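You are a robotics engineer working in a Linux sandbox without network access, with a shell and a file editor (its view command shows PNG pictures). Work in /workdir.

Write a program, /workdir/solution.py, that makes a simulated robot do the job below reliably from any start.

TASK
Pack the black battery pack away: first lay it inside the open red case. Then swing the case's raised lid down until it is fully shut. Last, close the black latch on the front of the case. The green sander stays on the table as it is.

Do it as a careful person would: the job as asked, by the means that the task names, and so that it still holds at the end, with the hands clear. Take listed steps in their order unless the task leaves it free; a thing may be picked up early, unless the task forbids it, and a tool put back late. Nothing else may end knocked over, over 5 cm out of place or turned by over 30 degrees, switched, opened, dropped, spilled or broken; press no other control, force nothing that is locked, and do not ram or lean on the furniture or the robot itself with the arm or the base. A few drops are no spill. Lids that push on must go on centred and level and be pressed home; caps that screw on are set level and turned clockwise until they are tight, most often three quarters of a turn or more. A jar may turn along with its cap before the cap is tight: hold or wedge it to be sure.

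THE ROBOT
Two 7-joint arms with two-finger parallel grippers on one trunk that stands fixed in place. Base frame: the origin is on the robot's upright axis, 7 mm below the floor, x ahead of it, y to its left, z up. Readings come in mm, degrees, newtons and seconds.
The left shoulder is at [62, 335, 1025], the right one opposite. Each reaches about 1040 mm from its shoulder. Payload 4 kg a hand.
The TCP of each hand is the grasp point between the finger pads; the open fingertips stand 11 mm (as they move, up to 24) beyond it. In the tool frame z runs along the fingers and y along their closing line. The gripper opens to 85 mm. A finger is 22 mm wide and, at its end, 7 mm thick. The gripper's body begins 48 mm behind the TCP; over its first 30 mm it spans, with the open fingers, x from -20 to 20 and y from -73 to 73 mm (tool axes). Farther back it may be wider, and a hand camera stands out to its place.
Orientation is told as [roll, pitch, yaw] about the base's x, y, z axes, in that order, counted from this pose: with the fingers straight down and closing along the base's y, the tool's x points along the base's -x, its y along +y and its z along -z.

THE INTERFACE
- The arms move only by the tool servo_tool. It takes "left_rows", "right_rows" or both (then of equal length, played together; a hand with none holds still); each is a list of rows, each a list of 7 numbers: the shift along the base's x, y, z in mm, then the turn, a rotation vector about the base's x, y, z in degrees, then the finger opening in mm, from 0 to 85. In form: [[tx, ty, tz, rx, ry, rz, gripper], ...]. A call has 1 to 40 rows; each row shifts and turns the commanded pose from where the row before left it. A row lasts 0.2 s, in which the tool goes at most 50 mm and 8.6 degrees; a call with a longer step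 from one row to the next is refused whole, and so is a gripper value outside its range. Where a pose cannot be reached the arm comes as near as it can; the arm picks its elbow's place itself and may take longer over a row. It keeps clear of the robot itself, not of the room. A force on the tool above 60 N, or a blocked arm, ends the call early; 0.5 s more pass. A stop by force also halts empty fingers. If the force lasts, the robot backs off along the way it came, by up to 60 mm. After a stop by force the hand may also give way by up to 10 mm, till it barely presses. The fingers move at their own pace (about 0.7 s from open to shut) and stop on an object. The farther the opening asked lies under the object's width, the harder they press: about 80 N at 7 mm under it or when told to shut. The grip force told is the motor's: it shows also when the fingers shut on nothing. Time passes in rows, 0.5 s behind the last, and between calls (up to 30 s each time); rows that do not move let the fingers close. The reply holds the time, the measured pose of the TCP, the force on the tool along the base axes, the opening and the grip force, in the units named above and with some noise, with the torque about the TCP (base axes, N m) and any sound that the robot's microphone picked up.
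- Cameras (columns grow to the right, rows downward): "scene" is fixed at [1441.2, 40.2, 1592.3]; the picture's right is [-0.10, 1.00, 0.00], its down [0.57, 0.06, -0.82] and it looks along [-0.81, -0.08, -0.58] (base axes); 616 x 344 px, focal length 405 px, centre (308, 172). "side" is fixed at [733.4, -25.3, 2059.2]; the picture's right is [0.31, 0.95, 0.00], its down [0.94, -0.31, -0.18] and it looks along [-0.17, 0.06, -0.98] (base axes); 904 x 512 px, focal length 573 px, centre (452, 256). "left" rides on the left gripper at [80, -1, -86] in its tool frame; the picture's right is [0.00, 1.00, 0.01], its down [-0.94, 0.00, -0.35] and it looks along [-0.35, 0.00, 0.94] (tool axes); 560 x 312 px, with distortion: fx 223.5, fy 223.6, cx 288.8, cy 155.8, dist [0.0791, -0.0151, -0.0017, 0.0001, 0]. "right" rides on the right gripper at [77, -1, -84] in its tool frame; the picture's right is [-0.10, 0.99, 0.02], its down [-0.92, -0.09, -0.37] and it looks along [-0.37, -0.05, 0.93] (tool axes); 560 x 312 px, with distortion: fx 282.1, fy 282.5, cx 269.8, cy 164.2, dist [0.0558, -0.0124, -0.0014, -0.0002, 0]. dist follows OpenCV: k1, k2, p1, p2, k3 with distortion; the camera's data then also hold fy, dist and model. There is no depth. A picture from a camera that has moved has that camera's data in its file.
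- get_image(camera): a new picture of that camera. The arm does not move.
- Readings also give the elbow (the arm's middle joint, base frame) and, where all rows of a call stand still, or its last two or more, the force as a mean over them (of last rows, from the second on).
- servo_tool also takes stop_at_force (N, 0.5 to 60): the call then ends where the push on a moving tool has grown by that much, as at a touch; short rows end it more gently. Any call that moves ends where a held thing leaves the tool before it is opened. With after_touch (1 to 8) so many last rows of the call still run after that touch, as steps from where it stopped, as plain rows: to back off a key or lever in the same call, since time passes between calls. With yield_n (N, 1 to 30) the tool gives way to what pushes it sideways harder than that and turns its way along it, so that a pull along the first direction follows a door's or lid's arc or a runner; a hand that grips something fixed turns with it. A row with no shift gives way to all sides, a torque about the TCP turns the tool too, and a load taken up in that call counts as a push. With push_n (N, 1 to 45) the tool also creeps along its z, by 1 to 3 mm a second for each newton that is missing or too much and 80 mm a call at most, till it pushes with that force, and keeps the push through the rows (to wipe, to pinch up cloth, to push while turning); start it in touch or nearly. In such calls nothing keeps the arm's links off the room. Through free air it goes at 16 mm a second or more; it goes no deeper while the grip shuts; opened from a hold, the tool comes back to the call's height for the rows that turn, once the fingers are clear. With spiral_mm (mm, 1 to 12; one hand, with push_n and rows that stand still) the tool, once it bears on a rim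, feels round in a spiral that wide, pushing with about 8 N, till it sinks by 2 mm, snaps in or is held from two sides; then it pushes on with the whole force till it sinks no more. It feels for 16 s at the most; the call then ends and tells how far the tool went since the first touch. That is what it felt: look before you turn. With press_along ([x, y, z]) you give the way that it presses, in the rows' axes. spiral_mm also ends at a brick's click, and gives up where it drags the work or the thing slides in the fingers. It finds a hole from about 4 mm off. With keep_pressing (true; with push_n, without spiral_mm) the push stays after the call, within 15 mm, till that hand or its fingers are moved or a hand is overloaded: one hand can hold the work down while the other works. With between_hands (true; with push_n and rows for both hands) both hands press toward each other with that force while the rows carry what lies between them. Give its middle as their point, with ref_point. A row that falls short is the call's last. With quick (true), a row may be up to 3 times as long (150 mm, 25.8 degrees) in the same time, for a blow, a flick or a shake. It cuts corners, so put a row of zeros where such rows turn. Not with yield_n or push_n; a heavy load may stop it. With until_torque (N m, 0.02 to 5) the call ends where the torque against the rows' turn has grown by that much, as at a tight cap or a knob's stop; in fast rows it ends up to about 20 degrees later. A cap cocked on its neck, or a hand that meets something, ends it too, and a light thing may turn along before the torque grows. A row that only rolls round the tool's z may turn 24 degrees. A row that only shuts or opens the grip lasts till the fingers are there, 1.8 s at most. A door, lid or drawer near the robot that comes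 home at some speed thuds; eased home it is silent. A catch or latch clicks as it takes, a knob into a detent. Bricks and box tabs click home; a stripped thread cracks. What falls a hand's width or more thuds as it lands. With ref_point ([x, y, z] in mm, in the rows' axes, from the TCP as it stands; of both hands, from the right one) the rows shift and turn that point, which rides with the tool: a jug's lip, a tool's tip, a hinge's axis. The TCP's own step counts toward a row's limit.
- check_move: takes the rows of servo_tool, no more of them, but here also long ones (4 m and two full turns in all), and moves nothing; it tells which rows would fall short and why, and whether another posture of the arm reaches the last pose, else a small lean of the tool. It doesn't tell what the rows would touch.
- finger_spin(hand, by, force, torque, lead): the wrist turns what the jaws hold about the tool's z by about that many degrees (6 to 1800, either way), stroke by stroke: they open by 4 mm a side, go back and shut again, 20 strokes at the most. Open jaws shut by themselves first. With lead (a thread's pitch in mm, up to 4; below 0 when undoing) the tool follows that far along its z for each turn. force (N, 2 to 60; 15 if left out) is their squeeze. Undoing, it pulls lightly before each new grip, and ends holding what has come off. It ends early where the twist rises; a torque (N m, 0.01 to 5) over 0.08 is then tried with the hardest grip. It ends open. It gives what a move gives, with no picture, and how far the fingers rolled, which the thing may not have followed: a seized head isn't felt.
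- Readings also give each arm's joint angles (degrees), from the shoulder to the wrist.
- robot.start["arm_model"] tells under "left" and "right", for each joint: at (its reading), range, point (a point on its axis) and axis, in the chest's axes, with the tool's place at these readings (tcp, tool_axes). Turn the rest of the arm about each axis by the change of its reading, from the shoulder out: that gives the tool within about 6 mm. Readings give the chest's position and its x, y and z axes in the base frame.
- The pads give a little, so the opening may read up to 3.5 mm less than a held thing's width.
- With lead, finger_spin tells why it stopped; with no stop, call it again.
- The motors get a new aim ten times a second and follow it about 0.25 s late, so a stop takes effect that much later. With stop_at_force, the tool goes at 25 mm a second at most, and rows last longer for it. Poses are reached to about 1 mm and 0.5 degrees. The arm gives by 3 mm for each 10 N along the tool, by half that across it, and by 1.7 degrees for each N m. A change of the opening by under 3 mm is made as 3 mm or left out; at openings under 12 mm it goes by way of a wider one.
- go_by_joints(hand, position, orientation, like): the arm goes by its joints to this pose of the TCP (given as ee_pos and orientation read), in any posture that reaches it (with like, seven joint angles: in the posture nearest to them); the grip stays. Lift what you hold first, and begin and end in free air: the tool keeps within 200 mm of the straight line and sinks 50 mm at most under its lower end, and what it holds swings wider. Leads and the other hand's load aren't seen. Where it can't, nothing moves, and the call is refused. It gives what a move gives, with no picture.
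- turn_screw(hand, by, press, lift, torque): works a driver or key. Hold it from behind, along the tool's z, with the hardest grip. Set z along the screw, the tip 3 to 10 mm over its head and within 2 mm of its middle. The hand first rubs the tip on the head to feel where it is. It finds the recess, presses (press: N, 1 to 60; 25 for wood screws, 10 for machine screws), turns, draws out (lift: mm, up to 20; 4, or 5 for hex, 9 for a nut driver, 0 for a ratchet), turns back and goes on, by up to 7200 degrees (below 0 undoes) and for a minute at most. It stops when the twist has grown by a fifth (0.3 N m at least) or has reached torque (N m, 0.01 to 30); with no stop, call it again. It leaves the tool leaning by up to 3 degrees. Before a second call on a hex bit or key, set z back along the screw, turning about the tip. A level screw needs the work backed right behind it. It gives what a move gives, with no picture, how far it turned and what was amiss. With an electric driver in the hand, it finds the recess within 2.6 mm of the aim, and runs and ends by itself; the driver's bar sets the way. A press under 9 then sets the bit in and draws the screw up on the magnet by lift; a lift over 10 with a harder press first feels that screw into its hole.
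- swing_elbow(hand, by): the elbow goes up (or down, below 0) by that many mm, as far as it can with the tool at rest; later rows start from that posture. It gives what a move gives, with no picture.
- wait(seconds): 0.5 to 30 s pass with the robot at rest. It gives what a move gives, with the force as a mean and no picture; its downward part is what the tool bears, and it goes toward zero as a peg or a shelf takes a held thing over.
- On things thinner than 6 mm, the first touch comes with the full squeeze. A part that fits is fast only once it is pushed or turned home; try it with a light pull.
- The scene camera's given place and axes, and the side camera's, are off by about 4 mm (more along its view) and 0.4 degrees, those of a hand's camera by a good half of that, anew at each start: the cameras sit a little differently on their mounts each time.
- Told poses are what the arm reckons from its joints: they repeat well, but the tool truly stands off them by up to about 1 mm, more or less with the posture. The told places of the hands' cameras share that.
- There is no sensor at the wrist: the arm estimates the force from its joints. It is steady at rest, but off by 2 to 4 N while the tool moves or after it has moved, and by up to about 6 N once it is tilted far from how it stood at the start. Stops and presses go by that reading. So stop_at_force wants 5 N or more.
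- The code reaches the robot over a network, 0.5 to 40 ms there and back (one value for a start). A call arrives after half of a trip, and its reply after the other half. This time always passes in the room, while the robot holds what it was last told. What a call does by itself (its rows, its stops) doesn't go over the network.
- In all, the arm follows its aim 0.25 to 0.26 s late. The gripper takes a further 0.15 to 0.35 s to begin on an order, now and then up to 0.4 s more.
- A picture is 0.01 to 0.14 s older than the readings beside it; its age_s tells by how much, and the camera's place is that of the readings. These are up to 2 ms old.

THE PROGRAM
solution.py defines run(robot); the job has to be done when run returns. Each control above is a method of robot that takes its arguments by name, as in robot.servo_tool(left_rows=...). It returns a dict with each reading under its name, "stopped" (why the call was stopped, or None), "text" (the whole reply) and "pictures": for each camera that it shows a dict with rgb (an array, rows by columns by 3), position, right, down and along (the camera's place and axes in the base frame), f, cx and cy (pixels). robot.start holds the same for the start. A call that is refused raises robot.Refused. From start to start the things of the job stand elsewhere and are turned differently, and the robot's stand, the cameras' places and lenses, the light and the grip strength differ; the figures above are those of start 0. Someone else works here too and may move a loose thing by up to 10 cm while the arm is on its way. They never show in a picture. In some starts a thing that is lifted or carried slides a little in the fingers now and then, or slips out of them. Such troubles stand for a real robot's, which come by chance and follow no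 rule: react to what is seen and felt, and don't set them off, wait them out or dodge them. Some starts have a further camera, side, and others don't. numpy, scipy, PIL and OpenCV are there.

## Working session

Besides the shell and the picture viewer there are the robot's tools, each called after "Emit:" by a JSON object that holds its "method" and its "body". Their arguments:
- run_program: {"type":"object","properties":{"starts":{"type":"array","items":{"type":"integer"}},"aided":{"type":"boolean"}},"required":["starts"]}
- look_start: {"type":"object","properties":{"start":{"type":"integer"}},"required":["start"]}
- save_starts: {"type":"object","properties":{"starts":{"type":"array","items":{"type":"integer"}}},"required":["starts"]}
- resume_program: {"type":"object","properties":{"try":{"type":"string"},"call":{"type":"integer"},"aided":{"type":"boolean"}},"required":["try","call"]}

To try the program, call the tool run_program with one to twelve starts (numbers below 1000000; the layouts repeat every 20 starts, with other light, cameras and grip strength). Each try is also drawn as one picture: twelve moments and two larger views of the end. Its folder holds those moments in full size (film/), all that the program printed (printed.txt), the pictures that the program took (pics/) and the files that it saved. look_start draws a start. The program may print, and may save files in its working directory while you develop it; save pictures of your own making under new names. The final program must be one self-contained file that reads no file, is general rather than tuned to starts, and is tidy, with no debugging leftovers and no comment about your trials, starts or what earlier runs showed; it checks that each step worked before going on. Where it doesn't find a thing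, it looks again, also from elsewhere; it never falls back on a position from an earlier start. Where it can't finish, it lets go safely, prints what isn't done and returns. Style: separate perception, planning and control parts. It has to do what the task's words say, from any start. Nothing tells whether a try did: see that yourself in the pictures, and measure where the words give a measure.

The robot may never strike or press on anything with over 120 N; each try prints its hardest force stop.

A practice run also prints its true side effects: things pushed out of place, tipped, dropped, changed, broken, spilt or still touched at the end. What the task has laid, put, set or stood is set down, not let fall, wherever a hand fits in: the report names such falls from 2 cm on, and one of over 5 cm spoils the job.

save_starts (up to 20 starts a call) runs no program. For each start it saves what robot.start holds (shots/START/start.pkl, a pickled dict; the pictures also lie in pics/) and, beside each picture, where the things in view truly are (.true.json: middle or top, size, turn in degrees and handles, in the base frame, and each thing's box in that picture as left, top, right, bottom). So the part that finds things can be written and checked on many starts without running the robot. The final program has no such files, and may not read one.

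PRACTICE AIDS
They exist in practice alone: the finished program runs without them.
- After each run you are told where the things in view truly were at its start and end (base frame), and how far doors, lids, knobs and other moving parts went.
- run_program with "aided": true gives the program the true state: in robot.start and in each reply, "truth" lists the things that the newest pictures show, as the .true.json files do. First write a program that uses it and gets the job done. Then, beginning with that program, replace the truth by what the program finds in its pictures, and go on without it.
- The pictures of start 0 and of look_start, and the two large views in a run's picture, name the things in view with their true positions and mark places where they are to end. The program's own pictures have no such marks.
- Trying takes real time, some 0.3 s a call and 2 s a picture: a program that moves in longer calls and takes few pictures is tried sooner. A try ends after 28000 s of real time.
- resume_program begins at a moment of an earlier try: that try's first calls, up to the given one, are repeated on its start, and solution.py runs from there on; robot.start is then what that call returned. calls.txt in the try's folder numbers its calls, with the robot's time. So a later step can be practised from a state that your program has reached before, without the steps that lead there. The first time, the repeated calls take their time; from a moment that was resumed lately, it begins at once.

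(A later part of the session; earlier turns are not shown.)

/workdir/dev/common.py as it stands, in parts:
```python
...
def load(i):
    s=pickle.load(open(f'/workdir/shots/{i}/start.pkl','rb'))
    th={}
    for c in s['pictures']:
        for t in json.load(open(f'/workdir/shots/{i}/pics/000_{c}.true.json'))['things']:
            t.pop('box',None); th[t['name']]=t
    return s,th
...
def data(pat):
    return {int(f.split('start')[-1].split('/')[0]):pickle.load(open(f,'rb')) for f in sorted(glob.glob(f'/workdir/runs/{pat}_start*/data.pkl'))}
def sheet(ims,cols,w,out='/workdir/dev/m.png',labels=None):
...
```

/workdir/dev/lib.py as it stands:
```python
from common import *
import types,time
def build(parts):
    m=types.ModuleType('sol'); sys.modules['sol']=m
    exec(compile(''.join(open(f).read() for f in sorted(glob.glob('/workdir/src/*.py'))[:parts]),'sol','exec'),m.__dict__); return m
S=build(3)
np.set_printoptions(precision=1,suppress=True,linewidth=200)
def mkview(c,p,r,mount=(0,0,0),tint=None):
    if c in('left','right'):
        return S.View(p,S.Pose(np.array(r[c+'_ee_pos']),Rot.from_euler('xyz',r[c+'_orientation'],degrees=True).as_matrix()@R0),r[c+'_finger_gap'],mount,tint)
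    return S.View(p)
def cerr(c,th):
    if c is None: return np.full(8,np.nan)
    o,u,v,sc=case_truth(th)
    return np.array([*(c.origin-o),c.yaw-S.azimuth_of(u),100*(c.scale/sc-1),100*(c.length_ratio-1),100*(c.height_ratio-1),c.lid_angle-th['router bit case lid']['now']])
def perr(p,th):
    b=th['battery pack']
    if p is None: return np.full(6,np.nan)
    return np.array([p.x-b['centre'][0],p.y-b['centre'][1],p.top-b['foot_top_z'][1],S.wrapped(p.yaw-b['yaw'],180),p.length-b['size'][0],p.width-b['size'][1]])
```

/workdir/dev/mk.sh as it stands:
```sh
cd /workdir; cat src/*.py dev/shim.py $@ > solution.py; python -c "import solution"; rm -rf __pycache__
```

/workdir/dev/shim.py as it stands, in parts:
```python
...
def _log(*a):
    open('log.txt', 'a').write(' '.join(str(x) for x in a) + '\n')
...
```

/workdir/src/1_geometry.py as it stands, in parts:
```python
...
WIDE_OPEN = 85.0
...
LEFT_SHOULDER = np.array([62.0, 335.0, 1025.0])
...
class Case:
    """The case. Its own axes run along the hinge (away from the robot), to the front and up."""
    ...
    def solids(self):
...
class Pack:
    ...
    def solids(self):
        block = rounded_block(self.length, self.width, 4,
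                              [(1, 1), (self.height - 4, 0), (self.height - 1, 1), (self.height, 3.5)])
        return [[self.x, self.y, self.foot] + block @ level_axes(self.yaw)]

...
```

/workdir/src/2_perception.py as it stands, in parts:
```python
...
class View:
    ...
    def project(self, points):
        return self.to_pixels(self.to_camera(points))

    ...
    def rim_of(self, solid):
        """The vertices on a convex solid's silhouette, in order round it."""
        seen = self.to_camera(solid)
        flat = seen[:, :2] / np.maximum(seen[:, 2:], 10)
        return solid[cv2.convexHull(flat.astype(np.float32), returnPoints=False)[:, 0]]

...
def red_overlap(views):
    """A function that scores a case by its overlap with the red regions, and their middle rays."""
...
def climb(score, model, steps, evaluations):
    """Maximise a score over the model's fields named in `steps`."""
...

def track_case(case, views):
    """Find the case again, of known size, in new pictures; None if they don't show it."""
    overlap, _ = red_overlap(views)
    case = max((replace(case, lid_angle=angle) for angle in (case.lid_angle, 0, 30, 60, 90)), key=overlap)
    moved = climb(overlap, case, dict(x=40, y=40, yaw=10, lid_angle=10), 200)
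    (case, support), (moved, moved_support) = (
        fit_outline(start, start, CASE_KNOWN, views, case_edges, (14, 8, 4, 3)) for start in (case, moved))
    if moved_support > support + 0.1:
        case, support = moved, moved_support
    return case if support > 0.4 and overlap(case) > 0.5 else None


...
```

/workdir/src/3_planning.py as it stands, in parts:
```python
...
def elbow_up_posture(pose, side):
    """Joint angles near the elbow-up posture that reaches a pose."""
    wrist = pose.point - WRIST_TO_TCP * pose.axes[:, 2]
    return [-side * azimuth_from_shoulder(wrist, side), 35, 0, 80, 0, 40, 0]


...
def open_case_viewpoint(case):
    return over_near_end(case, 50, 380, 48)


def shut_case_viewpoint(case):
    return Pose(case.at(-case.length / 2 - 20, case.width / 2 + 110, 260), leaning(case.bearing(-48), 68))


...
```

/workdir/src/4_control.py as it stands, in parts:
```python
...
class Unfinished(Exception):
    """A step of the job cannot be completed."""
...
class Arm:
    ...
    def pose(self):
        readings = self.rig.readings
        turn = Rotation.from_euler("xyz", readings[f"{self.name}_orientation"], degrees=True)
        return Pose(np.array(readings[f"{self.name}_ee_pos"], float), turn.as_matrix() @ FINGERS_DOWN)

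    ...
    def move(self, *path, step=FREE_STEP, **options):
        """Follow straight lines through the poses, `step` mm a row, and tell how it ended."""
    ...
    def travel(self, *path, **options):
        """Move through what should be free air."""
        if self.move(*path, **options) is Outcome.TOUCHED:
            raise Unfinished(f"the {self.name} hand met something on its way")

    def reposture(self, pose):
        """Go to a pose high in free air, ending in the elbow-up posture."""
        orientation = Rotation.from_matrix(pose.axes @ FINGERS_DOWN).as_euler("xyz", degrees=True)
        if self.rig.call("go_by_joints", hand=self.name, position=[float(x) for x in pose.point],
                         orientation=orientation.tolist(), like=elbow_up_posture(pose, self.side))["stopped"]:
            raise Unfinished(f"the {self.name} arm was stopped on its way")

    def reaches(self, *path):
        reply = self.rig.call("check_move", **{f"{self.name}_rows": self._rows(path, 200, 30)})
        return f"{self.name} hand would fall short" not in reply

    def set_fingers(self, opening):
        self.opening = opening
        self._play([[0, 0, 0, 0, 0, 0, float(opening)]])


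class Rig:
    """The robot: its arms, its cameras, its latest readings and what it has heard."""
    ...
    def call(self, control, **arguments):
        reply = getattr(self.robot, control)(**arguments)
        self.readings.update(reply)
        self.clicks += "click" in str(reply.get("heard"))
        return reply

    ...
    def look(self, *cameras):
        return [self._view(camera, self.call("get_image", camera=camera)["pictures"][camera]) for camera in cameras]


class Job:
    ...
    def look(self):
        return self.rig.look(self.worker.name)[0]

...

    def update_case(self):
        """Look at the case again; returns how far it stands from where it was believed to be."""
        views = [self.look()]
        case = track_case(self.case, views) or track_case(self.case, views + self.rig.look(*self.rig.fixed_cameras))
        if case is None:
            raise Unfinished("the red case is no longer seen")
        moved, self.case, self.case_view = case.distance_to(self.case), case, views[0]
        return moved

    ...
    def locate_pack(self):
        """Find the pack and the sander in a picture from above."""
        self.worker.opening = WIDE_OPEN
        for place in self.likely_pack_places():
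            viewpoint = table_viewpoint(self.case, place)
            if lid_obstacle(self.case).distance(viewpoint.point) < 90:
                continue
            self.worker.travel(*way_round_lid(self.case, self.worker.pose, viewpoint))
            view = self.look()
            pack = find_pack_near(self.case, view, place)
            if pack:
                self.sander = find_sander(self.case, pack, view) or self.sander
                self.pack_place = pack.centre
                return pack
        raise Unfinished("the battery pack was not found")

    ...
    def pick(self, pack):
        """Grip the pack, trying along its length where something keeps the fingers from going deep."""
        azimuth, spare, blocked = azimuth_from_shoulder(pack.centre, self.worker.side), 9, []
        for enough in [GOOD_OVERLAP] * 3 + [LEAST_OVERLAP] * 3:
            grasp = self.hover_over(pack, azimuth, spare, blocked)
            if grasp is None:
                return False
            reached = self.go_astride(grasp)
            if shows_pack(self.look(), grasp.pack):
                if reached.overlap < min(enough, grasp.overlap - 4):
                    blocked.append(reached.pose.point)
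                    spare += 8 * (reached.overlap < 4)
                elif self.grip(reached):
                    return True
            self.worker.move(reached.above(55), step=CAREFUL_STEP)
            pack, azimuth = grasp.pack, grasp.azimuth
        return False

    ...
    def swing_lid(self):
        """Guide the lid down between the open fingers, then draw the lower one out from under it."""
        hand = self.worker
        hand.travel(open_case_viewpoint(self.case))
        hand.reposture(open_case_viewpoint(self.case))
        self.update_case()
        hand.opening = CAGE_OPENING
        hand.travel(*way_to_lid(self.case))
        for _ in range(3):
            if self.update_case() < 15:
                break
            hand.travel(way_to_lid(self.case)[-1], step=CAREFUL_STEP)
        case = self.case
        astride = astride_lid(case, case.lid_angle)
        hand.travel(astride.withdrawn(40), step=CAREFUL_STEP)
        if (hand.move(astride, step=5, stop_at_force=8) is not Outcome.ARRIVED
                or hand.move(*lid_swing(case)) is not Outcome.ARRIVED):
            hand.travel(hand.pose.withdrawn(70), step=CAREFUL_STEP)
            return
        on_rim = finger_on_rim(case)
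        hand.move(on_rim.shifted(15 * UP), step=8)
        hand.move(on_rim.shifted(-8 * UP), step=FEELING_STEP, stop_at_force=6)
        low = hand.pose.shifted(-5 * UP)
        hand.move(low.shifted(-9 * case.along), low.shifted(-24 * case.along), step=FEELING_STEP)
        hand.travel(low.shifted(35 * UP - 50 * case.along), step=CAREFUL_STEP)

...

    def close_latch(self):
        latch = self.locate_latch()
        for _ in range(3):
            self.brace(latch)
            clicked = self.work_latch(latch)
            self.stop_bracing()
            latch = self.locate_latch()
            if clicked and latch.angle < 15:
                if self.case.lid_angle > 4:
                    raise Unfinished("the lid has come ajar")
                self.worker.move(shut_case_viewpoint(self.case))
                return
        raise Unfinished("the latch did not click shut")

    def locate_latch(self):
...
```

View /workdir/dev/m.png

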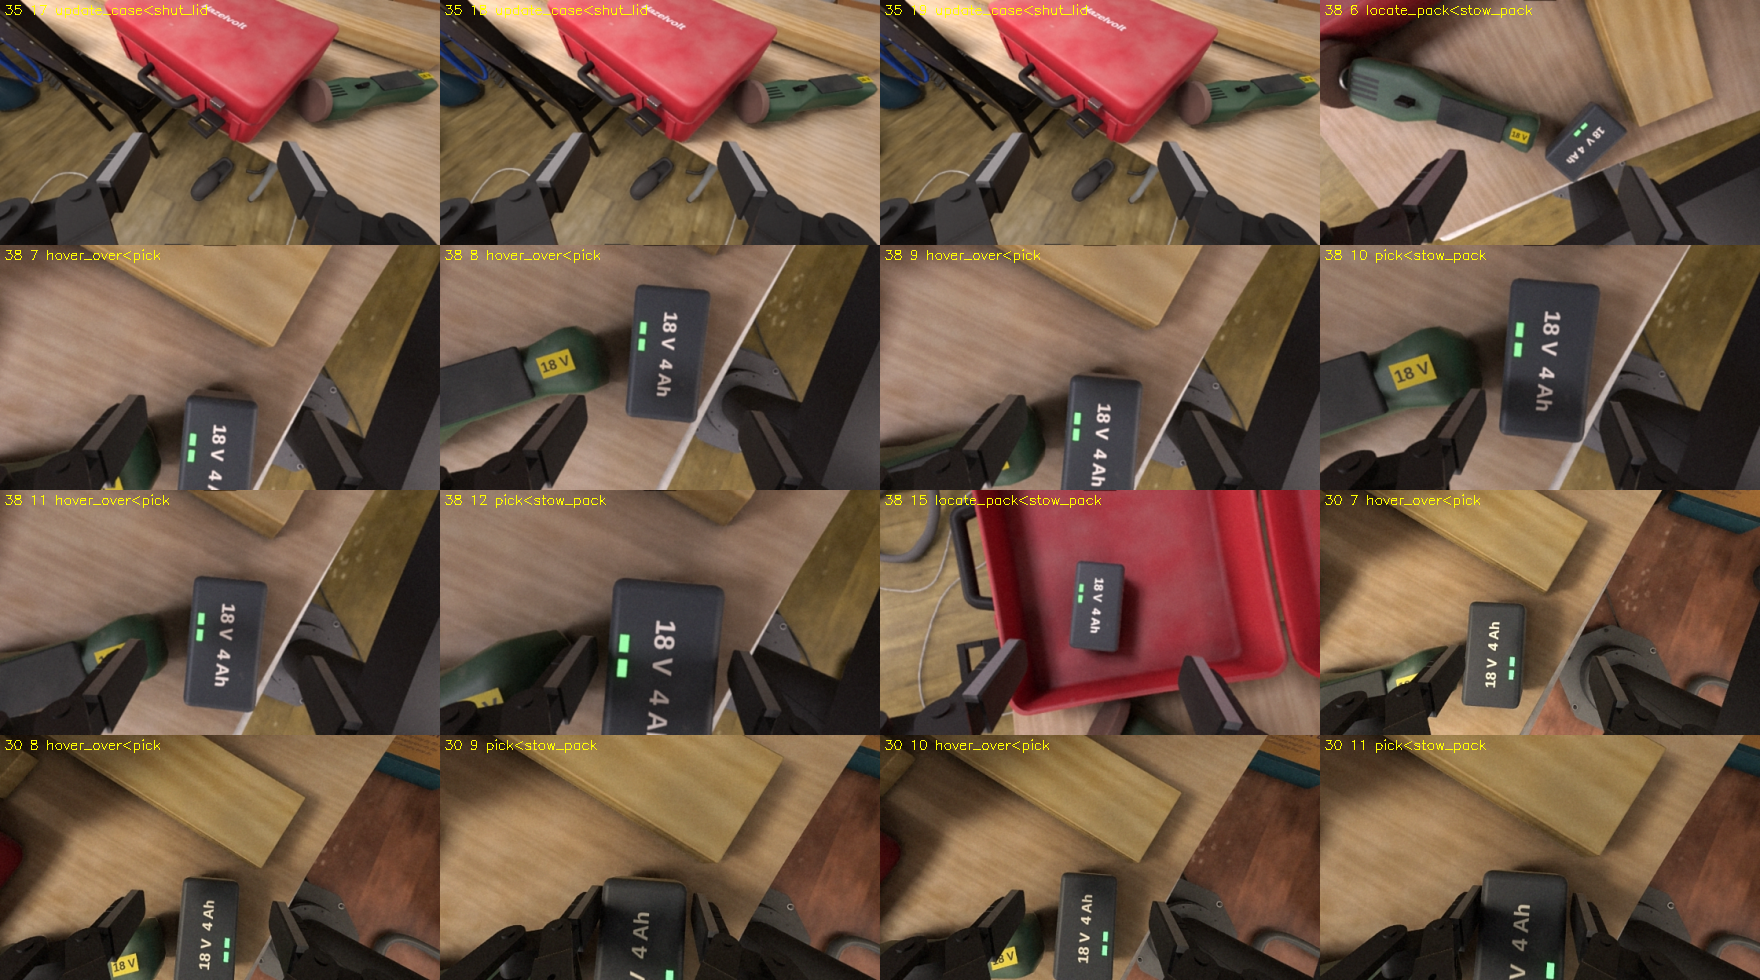

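View /workdir/runs/011_start53/film.png

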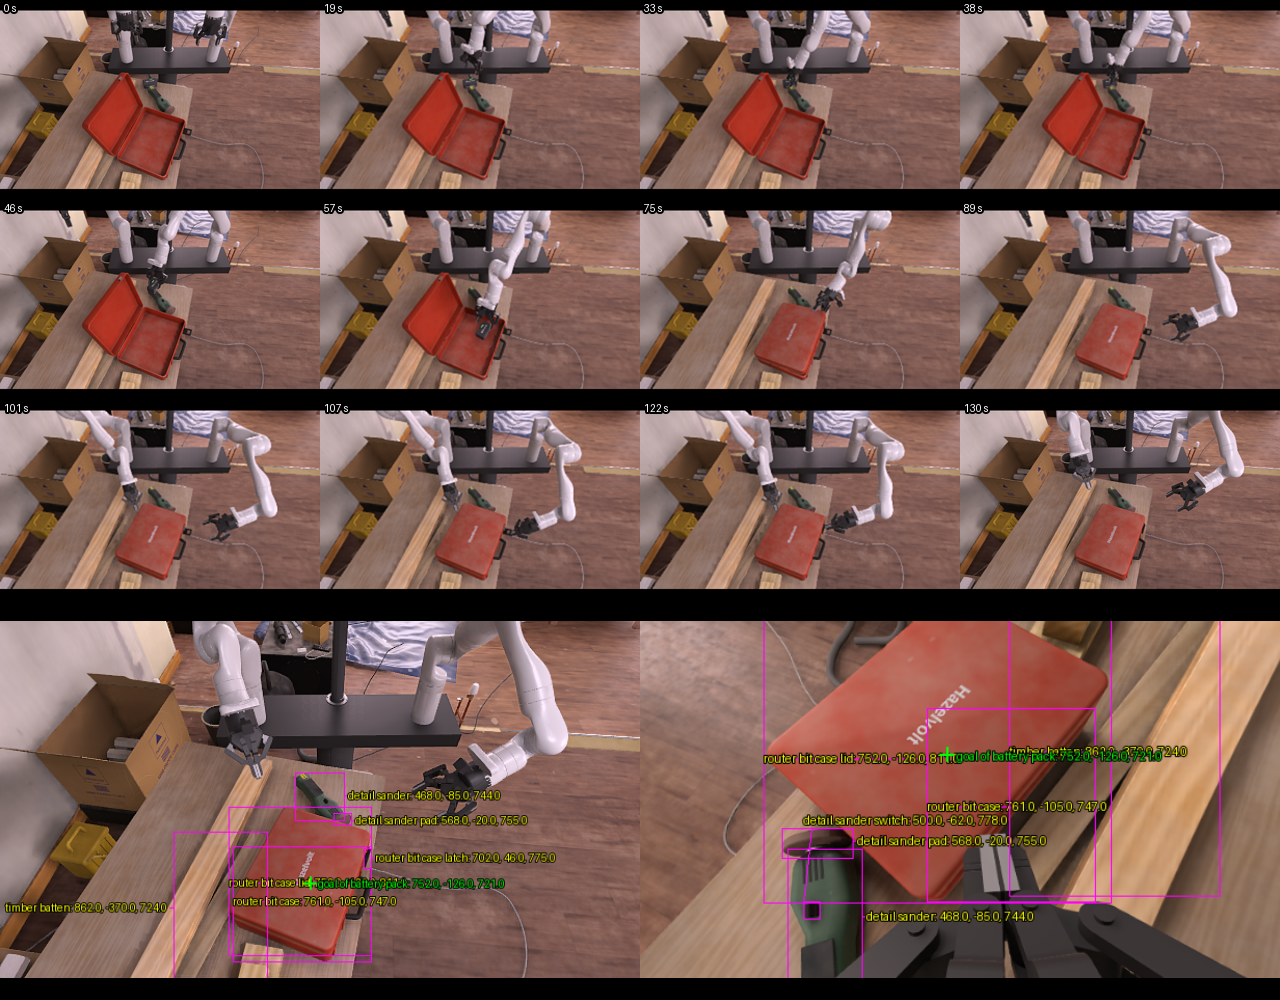

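```bash
cd /workdir/dev; python -c "
from lib import *
D=data('011')
for i,(w,c,p,th,r) in enumerate(D[53]):
    b=th.get('battery pack'); s=th.get('detail sander')
    print(i,w,c,b and (b['centre'],b.get('yaw')), s and (s['centre'],s.get('yaw')))
print(th.keys())
sheet([D[53][i][2]['rgb'] for i in (6,7,8,10,12,15)],3,520,labels=(6,7,8,10,12,15))
"; ls ../runs/011_start53/film; cat ../runs/011_start53/calls.txt | tail -5
```

```text
0 start scene ([318.0, -148.0, 738.0], -78.0) ([463.0, -88.0, 744.0], -59.0)
1 start right ([318.0, -148.0, 738.0], -78.0) ([463.0, -88.0, 744.0], -59.0)
2 start left ([318.0, -148.0, 738.0], -78.0) ([463.0, -88.0, 744.0], -59.0)
3 start side ([318.0, -148.0, 738.0], -78.0) ([463.0, -88.0, 744.0], -59.0)
4 survey left ([318.0, -148.0, 738.0], -78.0) ([463.0, -88.0, 744.0], -59.0)
5 survey right ([318.0, -148.0, 738.0], -78.0) ([463.0, -88.0, 744.0], -59.0)
6 locate_pack<stow_pack left ([318.0, -148.0, 738.0], -78.0) ([463.0, -88.0, 744.0], -59.0)
7 hover_over<pick left ([318.0, -148.0, 738.0], -78.0) ([463.0, -88.0, 744.0], -59.0)
8 pick<stow_pack left ([318.0, -148.0, 738.0], -78.0) ([464.0, -88.0, 744.0], -58.0)
9 hover_over<pick left ([318.0, -148.0, 738.0], -78.0) ([464.0, -88.0, 744.0], -58.0)
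10 pick<stow_pack left ([318.0, -148.0, 738.0], -78.0) ([466.0, -87.0, 744.0], -58.0)
11 hover_over<pick left ([318.0, -148.0, 738.0], -78.0) ([466.0, -87.0, 744.0], -58.0)
12 pick<stow_pack left ([318.0, -148.0, 738.0], -78.0) ([468.0, -85.0, 744.0], -58.0)
13 notice_moved_case<carry_into_case scene ([428.0, -113.0, 832.0], -33.0) ([468.0, -85.0, 744.0], -57.0)
14 notice_moved_case<carry_into_case side ([429.0, -113.0, 832.0], -33.0) ([468.0, -85.0, 744.0], -57.0)
15 locate_pack<stow_pack left ([694.0, -62.0, 744.0], -33.0) ([468.0, -85.0, 744.0], -57.0)
16 update_case<swing_lid left ([694.0, -62.0, 744.0], -33.0) ([468.0, -85.0, 744.0], -57.0)
17 update_case<swing_lid left ([694.0, -62.0, 744.0], -33.0) ([468.0, -85.0, 744.0], -57.0)
18 update_case<shut_lid left ([748.0, -108.0, 744.0], -31.0) ([468.0, -85.0, 744.0], -57.0)
19 update_case<locate_latch left ([748.0, -108.0, 744.0], -31.0) ([468.0, -85.0, 744.0], -57.0)
20 update_case<locate_latch left ([750.0, -112.0, 744.0], -30.0) ([468.0, -85.0, 744.0], -57.0)
dict_keys(['battery pack', 'red router bit case', 'router bit case lid', 'router bit case latch', 'detail sander switch', 'detail sander', 'detail sander pad', 'router bit case', 'timber batten', 'timber stud'])
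00_0s.png
01_19s.png
02_33s.png
03_38s.png
04_46s.png
05_57s.png
06_75s.png
07_89s.png
08_101s.png
09_107s.png
10_122s.png
11_130s.png
73 123.4 s servo_tool
74 126.2 s servo_tool
75 127.6 s servo_tool
76 127.7 s get_image
77 130.3 s servo_tool
```

View /workdir/dev/m.png

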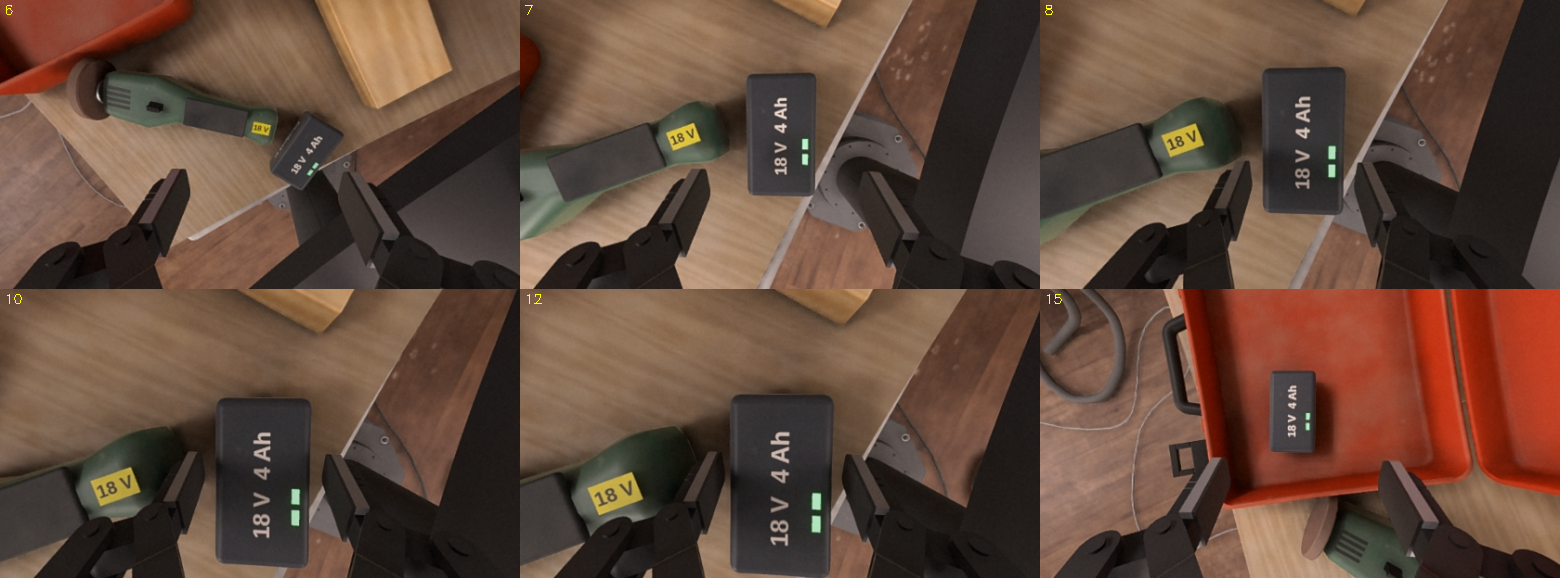

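```bash
cd /workdir/dev; tail -22 ../runs/011_start46/log.txt; cat > t_latchview.py <<'E'
from lib import *
import re
D=data('011')
def logs(run,st):
    return open(f'/workdir/runs/{run}_start{st}/log.txt').read()
def parse_case(l):
    v=[float(x) for x in re.findall(r'\[([^\]]*)\]',l)[0].split()]
    return S.Case(*v[:4],v[4]/100,v[5]/100,v[6]/100,v[7])
ims=[];lab=[]
for st,d in D.items():
    L=logs('011',st).split('\n')
    order=[c for w,c,*_ in d if w=='start' and c in('left','right')]
    mounts=dict(zip(order,[[float(x) for x in re.findall(r'\[([^\]]*)\]',l)[0].split()] for l in L if 'measure_mount' in l]))
    case=None
    for l in L:
        if l.startswith('  pic'): n=int(l.split()[1])
        if 'Case[' in l:
            new=parse_case(l)
            if 'track' in l and 'locate_latch' in d[n][0]:
                w,c,p,th,r=d[n]; v=mkview(c,p,r,mounts[c])
                print(st,n,cerr(new,th))
                im=p['rgb'].copy()
                for s in new.solids(): cv2.polylines(im,[np.round(v.project(v.rim_of(s))).astype(np.int32)],True,(0,255,0),1)
                ims.append(im);lab.append(f'{st} {n}')
            case=new
sheet(ims,4,440,labels=lab)
E
python t_latchview.py
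```

```text
brace<close_latch R 84.6 [ 736.7 -107.8 1153.8] F [ 0.5 -2.3 -1.6] gap 85.2 J [ -8  34 -30  62  -9  50  37]     
brace<close_latch R 86.6 [ 736.1 -107.2  973.6] F [ 1.5 -1.   0.1] gap 0.0 J [-12  43 -34  83 -10  23  46]     
brace<close_latch R 88.3 [ 737.  -104.   903.5] F [-0.1 -1.3  1.2] gap 0.0 J [-13  50 -36  87  -9  13  50]     
brace<close_latch R 91.1 [736.9 -82.8 903.4] F [-0.3 -2.1  0.1] gap 0.0 J [ -9  49 -33  86  -9  13  48] 6    
work_latch<close_latch L 92.6 [734.4 376.9 908.4] F [-2.5 -1.8  0.2] gap 0.0 J [-25  60   8  76  96 -77 -47]     
work_latch<close_latch L 94.8 [732.2 342.1 822.5] F [-1.9 -0.9  1.3] gap 0.0 J [-23  67   6  79  91 -72 -36]     
work_latch<close_latch L 97.1 [732.  298.9 824.9] F [-0.5 -1.3  1. ] gap 0.0 J [-20  65   4  84  88 -69 -34] 10    
work_latch<close_latch L 100.4 [732.6 306.8 882.2] F [-1.  -1.4 -0.3] gap 0.0 J [-24  65   0  84  86 -76 -32]     
work_latch<close_latch L 103.8 [732.5 270.6 882.9] F [-2.3  4.4  2.2] gap 0.0 J [-22  64  -2  88  82 -73 -29] 15    
squeeze_case<work_latch L 104.9 [732.4 269.6 883.2] F [-3.3  9.1  2.8] gap 0.0 J [-22  63  -2  88  82 -73 -28]    [ 0.  -5.9 -0.2] 
squeeze_case<work_latch L 106.0 [732.7 268.8 882.9] F [-4.4 13.3  4.2] gap 0.0 J [-22  63  -2  88  82 -72 -28]    [ -3.  -13.    0.6] 
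squeeze_case<work_latch L 107.2 [733.1 268.1 883.5] F [-3.6 17.6  4.2] gap 0.0 J [-22  63  -2  89  81 -72 -28]    [ -4.7 -18.8   2.1] 
squeeze_case<work_latch L 108.3 [733.5 267.  883.2] F [-2.5 22.1  4.8] gap 0.0 J [-21  63  -1  89  80 -72 -27]    [ -4.6 -24.4   3.2] 
squeeze_case<work_latch L 109.5 [734.4 263.8 883.6] F [-3.2 24.1  5.1] gap 0.0 J [-20  63  -1  89  80 -72 -27]   click [ -5.4 -29.2   4.4] 
squeeze_case<work_latch L 111.6 [732.8 265.3 883.2] F [0.  0.5 1.7] gap 0.0 J [-21  64  -1  88  82 -73 -29]    [ 1.9 -3.3 -0.5] 
work_latch<close_latch L 113.5 [731.4 305.5 881.6] F [-1.9 -1.7  0.2] gap 0.0 J [-24  65   0  84  86 -76 -32]     
stop_bracing<close_latch R 116.5 [ 736.9 -101.7 1083.9] F [ 0.5 -2.2 -1. ] gap 0.0 J [ -9  36 -32  71  -9  39  39]     
locate_latch<close_latch L 118.0 [731.2 375.8 910.3] F [-0.9 -1.9  0.7] gap 85.2 J [-26  58   7  78  96 -76 -46]     
  pic 17 left update_case<locate_latch
  * track_case Case[866.3  83.7 790.6   2.1 107.1  99.6  99.6  30. ]
  * find_latch Latch -112.1 -5.7 [748.7 237.  837.4]
let_go L 120.9 [704.1 414.3 926.3] F [ 0.1 -1.4  0.4] gap 85.2 J [-30  57   8  79  98 -80 -46] 15    
40 15 [ 1.4 -1.4 -2.1  0.4  0.4 -0.4  0.4  0. ]
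40 16 [ 1.3 -1.6 -1.8  0.2  0.4 -0.4  0.4  0. ]
41 15 [-1.7 -1.6 -4.7  0.1  0.3 -0.5  0.9  0. ]
41 16 [-1.6 -2.3 -4.7 -0.   0.3 -0.5  0.9  0. ]
45 15 [ 0.5 -1.4 -1.1 -0.   0.7 -0.4 -0.5  0. ]
45 16 [-0.5 -1.  -0.8  0.1  0.8 -0.4 -0.5  0. ]
46 16 [ 1.6 -6.2 -4.   0.9  1.2 -0.4 -0.4  0.6]
46 17 [-5.7 -2.3 -1.7  0.9  1.4 -0.4 -0.4 30. ]
53 19 [-1.8 -4.  -2.5  0.1  0.9 -0.7 -1.   0.3]
53 20 [-1.  -3.4 -2.5 -0.1  0.9 -0.7 -1.   0.2]
55 19 [ 1.2 -1.4 -3.8  0.7  0.2  0.   0.5  0. ]
55 20 [ 1.6 -2.1 -3.3  0.3  0.2  0.   0.5  0.1]
57 18 [ 0.7 -2.4 -0.2  0.3  0.7 -0.3 -1.3 -0.2]
57 19 [ 1.3 -1.4  0.7  0.1  0.8 -0.3 -1.3 -0.2]
59 16 [ 1.  -1.  -2.4  0.3  0.5 -0.6  0.8  0.4]
59 17 [ 1.5 -2.2 -1.9  0.3  0.5 -0.6  0.8  0.3]
```

View /workdir/dev/m.png

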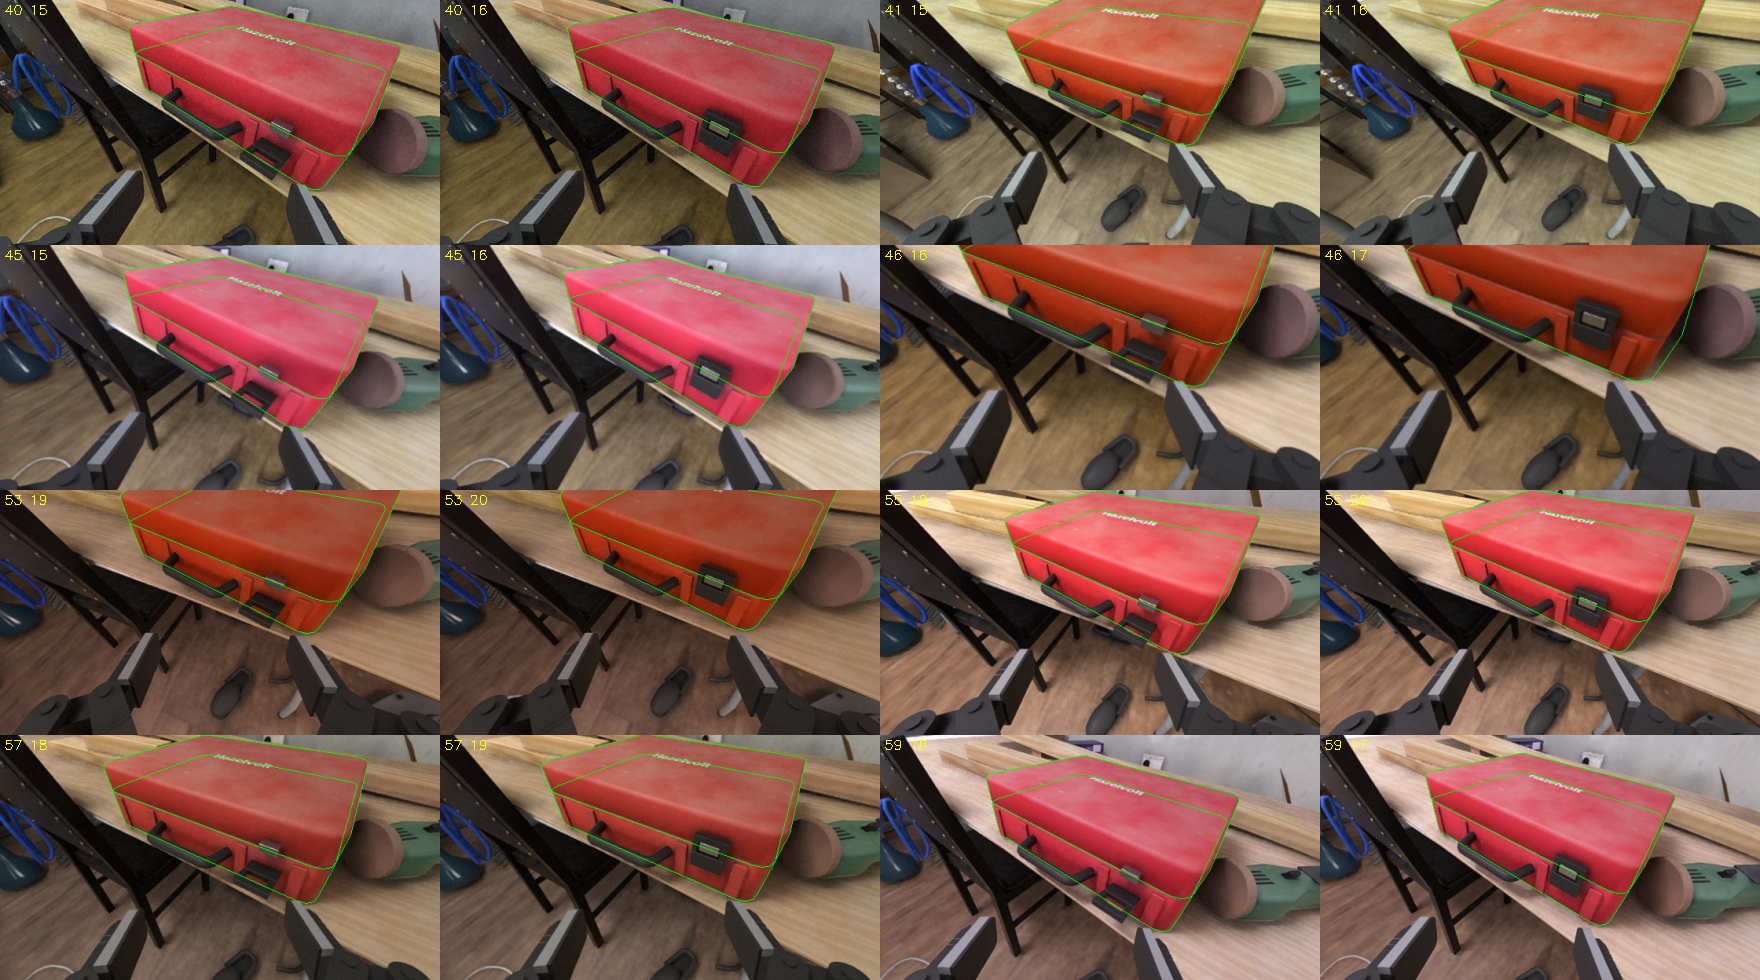

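```bash
cd /workdir && python - <<'E'
import re
def sub(f,a,b):
    s=open(f).read(); assert s.count(a)==1,(f,a,s.count(a)); open(f,'w').write(s.replace(a,b))
P='src/2_perception.py'; C='src/4_control.py'
sub(P,'''def track_case(case, views):
    """Find the case again, of known size, in new pictures; None if they don't show it."""
    overlap, _ = red_overlap(views)
    case = max((replace(case, lid_angle=angle) for angle in (case.lid_angle, 0, 30, 60, 90)), key=overlap)
    moved = climb(overlap, case, dict(x=40, y=40, yaw=10, lid_angle=10), 200)
''','''def track_case(case, views, lid_moved=False):
    """Find the case again, of known size, in new pictures; None if they don't show it."""
    overlap, _ = red_overlap(views)
    steps = dict(x=40, y=40, yaw=10)
    if lid_moved:
        case = max((replace(case, lid_angle=angle) for angle in (case.lid_angle, 0, 30, 60, 90)), key=overlap)
        steps.update(lid_angle=10)
    moved = climb(overlap, case, steps, 200)
''')
sub(C,'''    def update_case(self):
        """Look at the case again; returns how far it stands from where it was believed to be."""
        views = [self.look()]
        case = track_case(self.case, views) or track_case(self.case, views + self.rig.look(*self.rig.fixed_cameras))
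''','''    def update_case(self, lid_moved=False):
        """Look at the case again; returns how far it stands from where it was believed to be."""
        views = [self.look()]
        case = (track_case(self.case, views, lid_moved)
                or track_case(self.case, views + self.rig.look(*self.rig.fixed_cameras), lid_moved))
''')
sub(C,'''            self.worker.opening = WIDE_OPEN
            self.worker.travel(shut_case_viewpoint(self.case))
            self.update_case()
            if felt_shut or self.case.lid_angle < 1.8:
                return
        raise Unfinished(f"the lid stays open by {self.case.lid_angle:.0f} degrees")
''','''            if self.measure_lid() < 1.8 or felt_shut:
                return
        raise Unfinished(f"the lid stays open by {self.case.lid_angle:.0f} degrees")

    def measure_lid(self):
        """Look at the whole case from above its front; returns the lid's angle."""
        self.worker.opening = WIDE_OPEN
        self.worker.travel(shut_case_viewpoint(self.case))
        self.update_case(lid_moved=True)
        return self.case.lid_angle
''')
sub(C,'''        hand.reposture(open_case_viewpoint(self.case))
        self.update_case()
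''','''        hand.reposture(open_case_viewpoint(self.case))
        self.update_case(lid_moved=True)
''')
sub(C,'''                if self.case.lid_angle > 4:
                    raise Unfinished("the lid has come ajar")
                self.worker.move(shut_case_viewpoint(self.case))
                return
''','''                if self.measure_lid() > 4:
                    raise Unfinished("the lid has come ajar")
                return
''')
sub(C,'''    def close_latch(self):
        latch = self.locate_latch()
''','''    def close_latch(self):
        self.worker.raise_elbow()
        latch = self.locate_latch()
''')
sub(C,'''                    spare += 8 * (reached.overlap < 4)
''','''                    spare += 8 * (reached.overlap < 4 and len(blocked) > 1)
''')
sub(C,'''        if self.rig.call("go_by_joints", hand=self.name, position=[float(x) for x in pose.point],
                         orientation=orientation.tolist(), like=elbow_up_posture(pose, self.side))["stopped"]:
            raise Unfinished(f"the {self.name} arm was stopped on its way")
''','''        try:
            if self.rig.call("go_by_joints", hand=self.name, position=[float(x) for x in pose.point],
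                             orientation=orientation.tolist(), like=elbow_up_posture(pose, self.side))["stopped"]:
                raise Unfinished(f"the {self.name} arm was stopped on its way")
        except self.rig.robot.Refused:
            self.travel(pose)

    def raise_elbow(self):
        """Lift an elbow that has sunk to the side, so that it stays clear of the furniture."""
        missing = LEFT_SHOULDER[2] + 200 - self.rig.readings[f"{self.name}_elbow"][2]
        if missing > 20:
            with suppress(self.rig.robot.Refused):
                self.rig.call("swing_elbow", hand=self.name, by=float(missing))
''')
E
cd dev; python -c "
from lib import *
for run in ('008','009','011'):
  for st,d in data(run).items():
    print(run,st,[ (np.round(r['left_elbow']).astype(int).tolist()) for w,c,p,th,r in d if 'shut_lid' in w or 'locate_latch' in w][:2])
ims=[load(i)[0]['pictures']['scene']['rgb'] for i in range(20)]
sheet(ims,4,460,labels=list(range(20)))
"
```

```text
008 23 [[404, 309, 1267], [456, 383, 1157]]
008 25 [[426, 307, 1232], [472, 378, 1095]]
008 33 [[399, 361, 1273], [466, 380, 1121]]
009 22 [[414, 305, 1251], [466, 370, 1128]]
009 30 [[380, 461, 1265], [440, 489, 1111]]
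009 31 [[394, 370, 1278], [457, 407, 1142]]
009 32 [[389, 377, 1283], [456, 408, 1143]]
009 34 [[378, 422, 1285], [447, 450, 1139]]
009 35 [[297, 616, 1223], [291, 604, 1245]]
009 36 [[400, 408, 1260], [457, 437, 1115]]
009 38 [[433, 232, 1193], [464, 333, 1144]]
011 40 [[403, 288, 1265], [462, 363, 1144]]
011 41 [[302, 468, 1340], [409, 502, 1186]]
011 45 [[354, 632, 1022], [405, 560, 951]]
011 46 [[279, 435, 1369], [386, 490, 1238]]
011 53 [[368, 365, 1309], [461, 379, 1142]]
011 55 [[309, 510, 1312], [410, 528, 1149]]
011 57 [[399, 251, 1261], [457, 342, 1164]]
011 59 [[146, 716, 1169], [221, 719, 1013]]
```

View /workdir/dev/m.png

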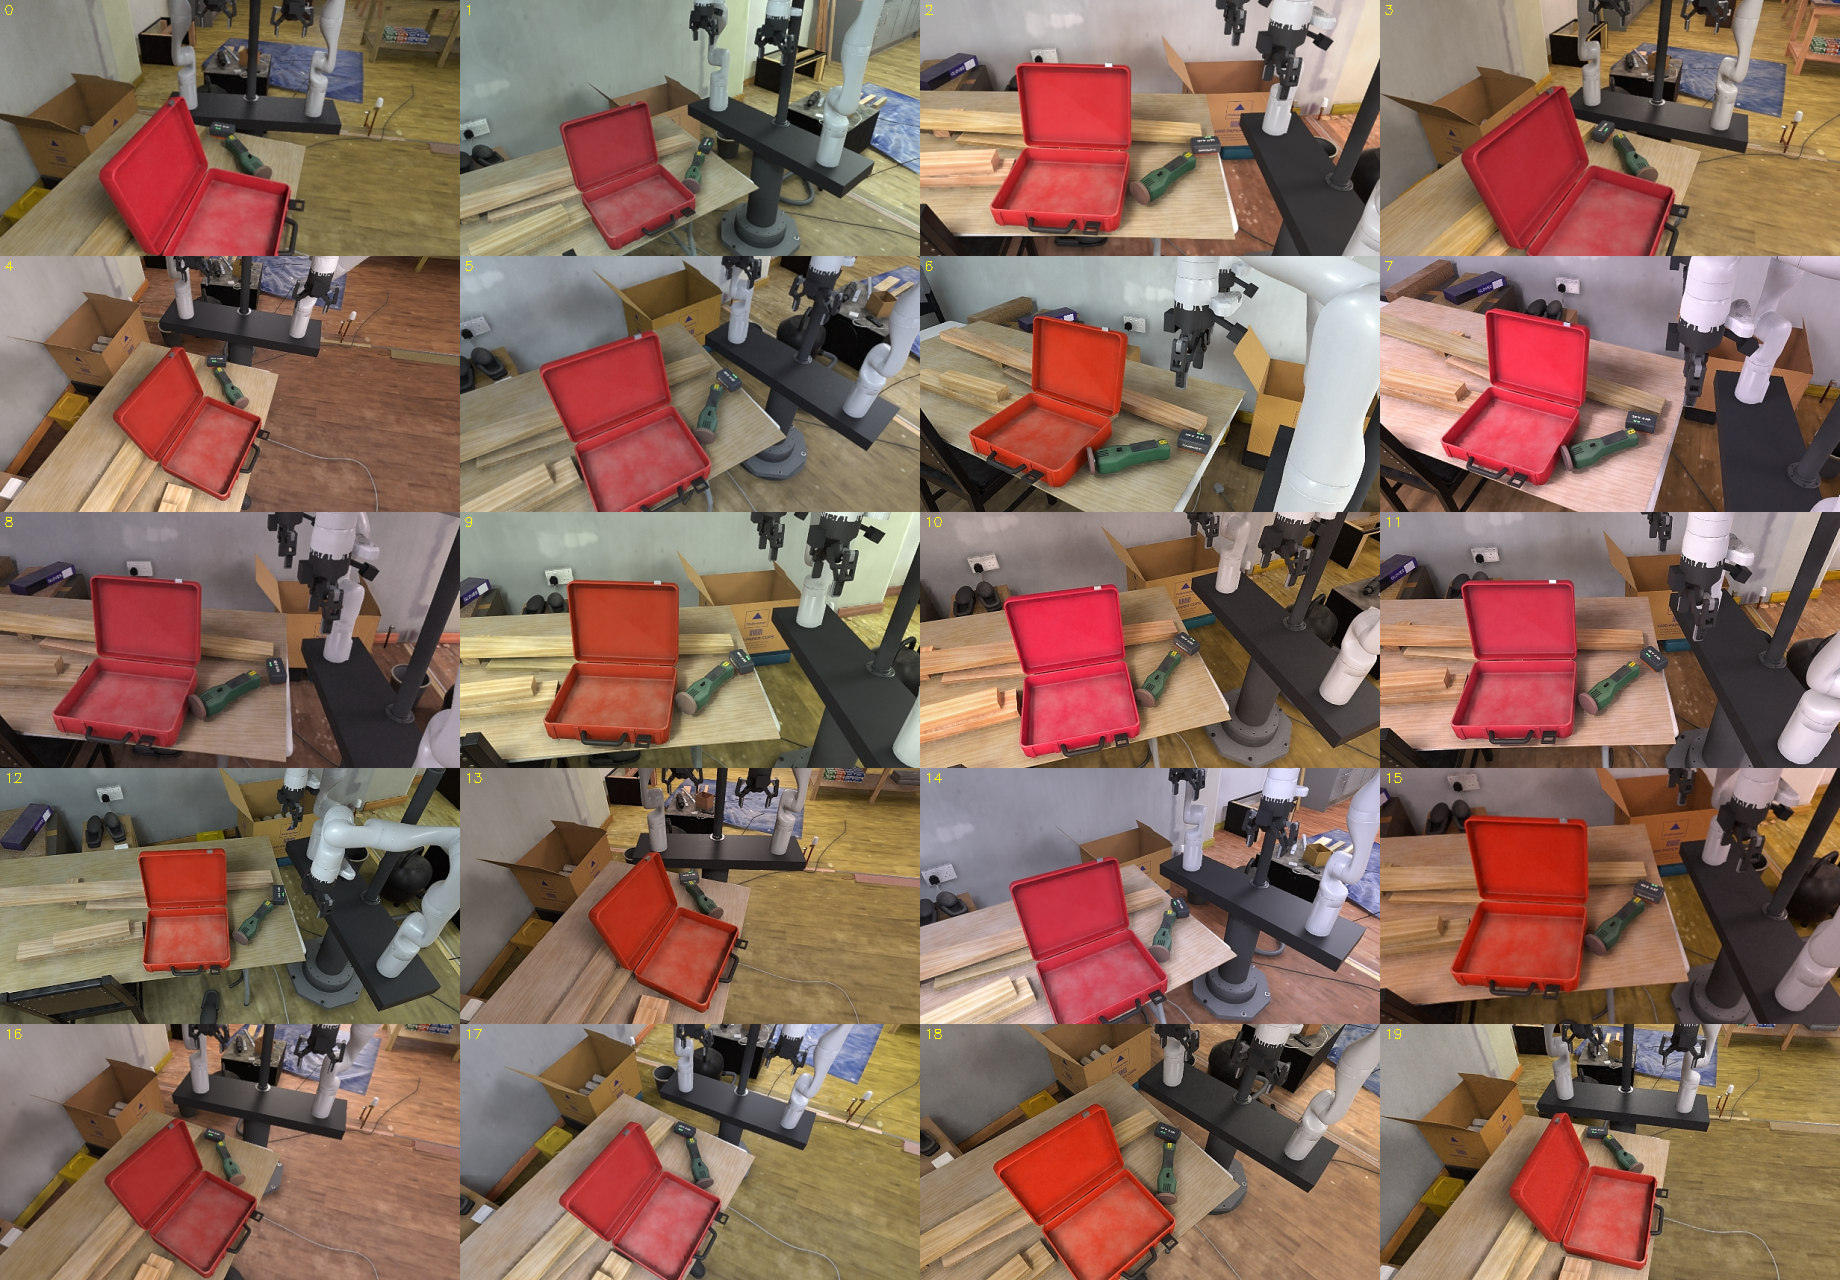

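```bash
cd /workdir && cat > dev/ed.py <<'E'
G='/workdir/src/1_geometry.py'; P='/workdir/src/2_perception.py'; N='/workdir/src/3_planning.py'; C='/workdir/src/4_control.py'
def sub(f,a,b):
    s=open(f).read(); assert s.count(a)==1,(f,a,s.count(a)); open(f,'w').write(s.replace(a,b))
E
cd dev && python - <<'E'
from ed import *
sub(C,'''        self.worker.raise_elbow()
''','')
s=open(C).read(); a=s.index('    def raise_elbow'); b=s.index('    def reaches'); open(C,'w').write(s[:a]+s[b:])
E
cat > faults.py <<'E'


# ---- fault injection (dev only) ----
import os as _os
def _fail_first(name, n, when=lambda *a, **k: True):
    f = globals()[name]; left = [n]
    def w(*a, **k):
        if left[0] > 0 and when(*a, **k):
            left[0] -= 1; _log('  !! forced None', name); return None
        return f(*a, **k)
    globals()[name] = w
def _before(method, action, nth=1):
    f = getattr(Job, method); count = [0]
    def w(self, *a, **k):
        count[0] += 1
        if count[0] == nth:
            _log('  !! fault before', method)
            if action(self) == 'skip': return
        return f(self, *a, **k)
    setattr(Job, method, w)
def _drop(job):
    job.worker.set_fingers(70); job.worker.set_fingers(0)
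def _giveup(job): raise Unfinished('forced')
def _shift(dx, dy, dyaw):
    def act(job): job.case = replace(job.case, x=job.case.x + dx, y=job.case.y + dy, yaw=job.case.yaw + dyaw)
    return act
_FAULTS = {
    'nocase': lambda: (_fail_first('find_case', 2), _fail_first('spot_pack', 99, lambda c, v, **k: len(v) > 1), _fail_first('find_pack_near', 3)),
    'droproute': lambda: _before('carry', _drop, 3),
    'dropcase': lambda: (_before('carry', _drop, 4), _before('squeeze_case', lambda j: 'skip'), _fail_first('find_latch', 2)),
    'giveup': lambda: _before('carry', _giveup, 2),
    'moved': lambda: (_before('carry', _shift(60, -70, 10), 2), _before('swing_lid', _shift(-50, 80, -10)), _before('measure_lid', _shift(70, 60, 8)), _before('locate_latch', _shift(50, 60, -8))),
    'giveup2': lambda: _before('squeeze_case', _giveup),
}
_run2 = run
def run(robot):
    key = tuple(np.round(robot.start['left_ee_pos'], -1).astype(int))
    _log('cwd', _os.getcwd(), key)
    name = FAULT
    _log('  !! fault', name); _FAULTS[name]()
    _run2(robot)
E
echo "FAULT='nocase'" > f.py; sh mk.sh dev/faults.py dev/f.py
```

```text
(no output)
```

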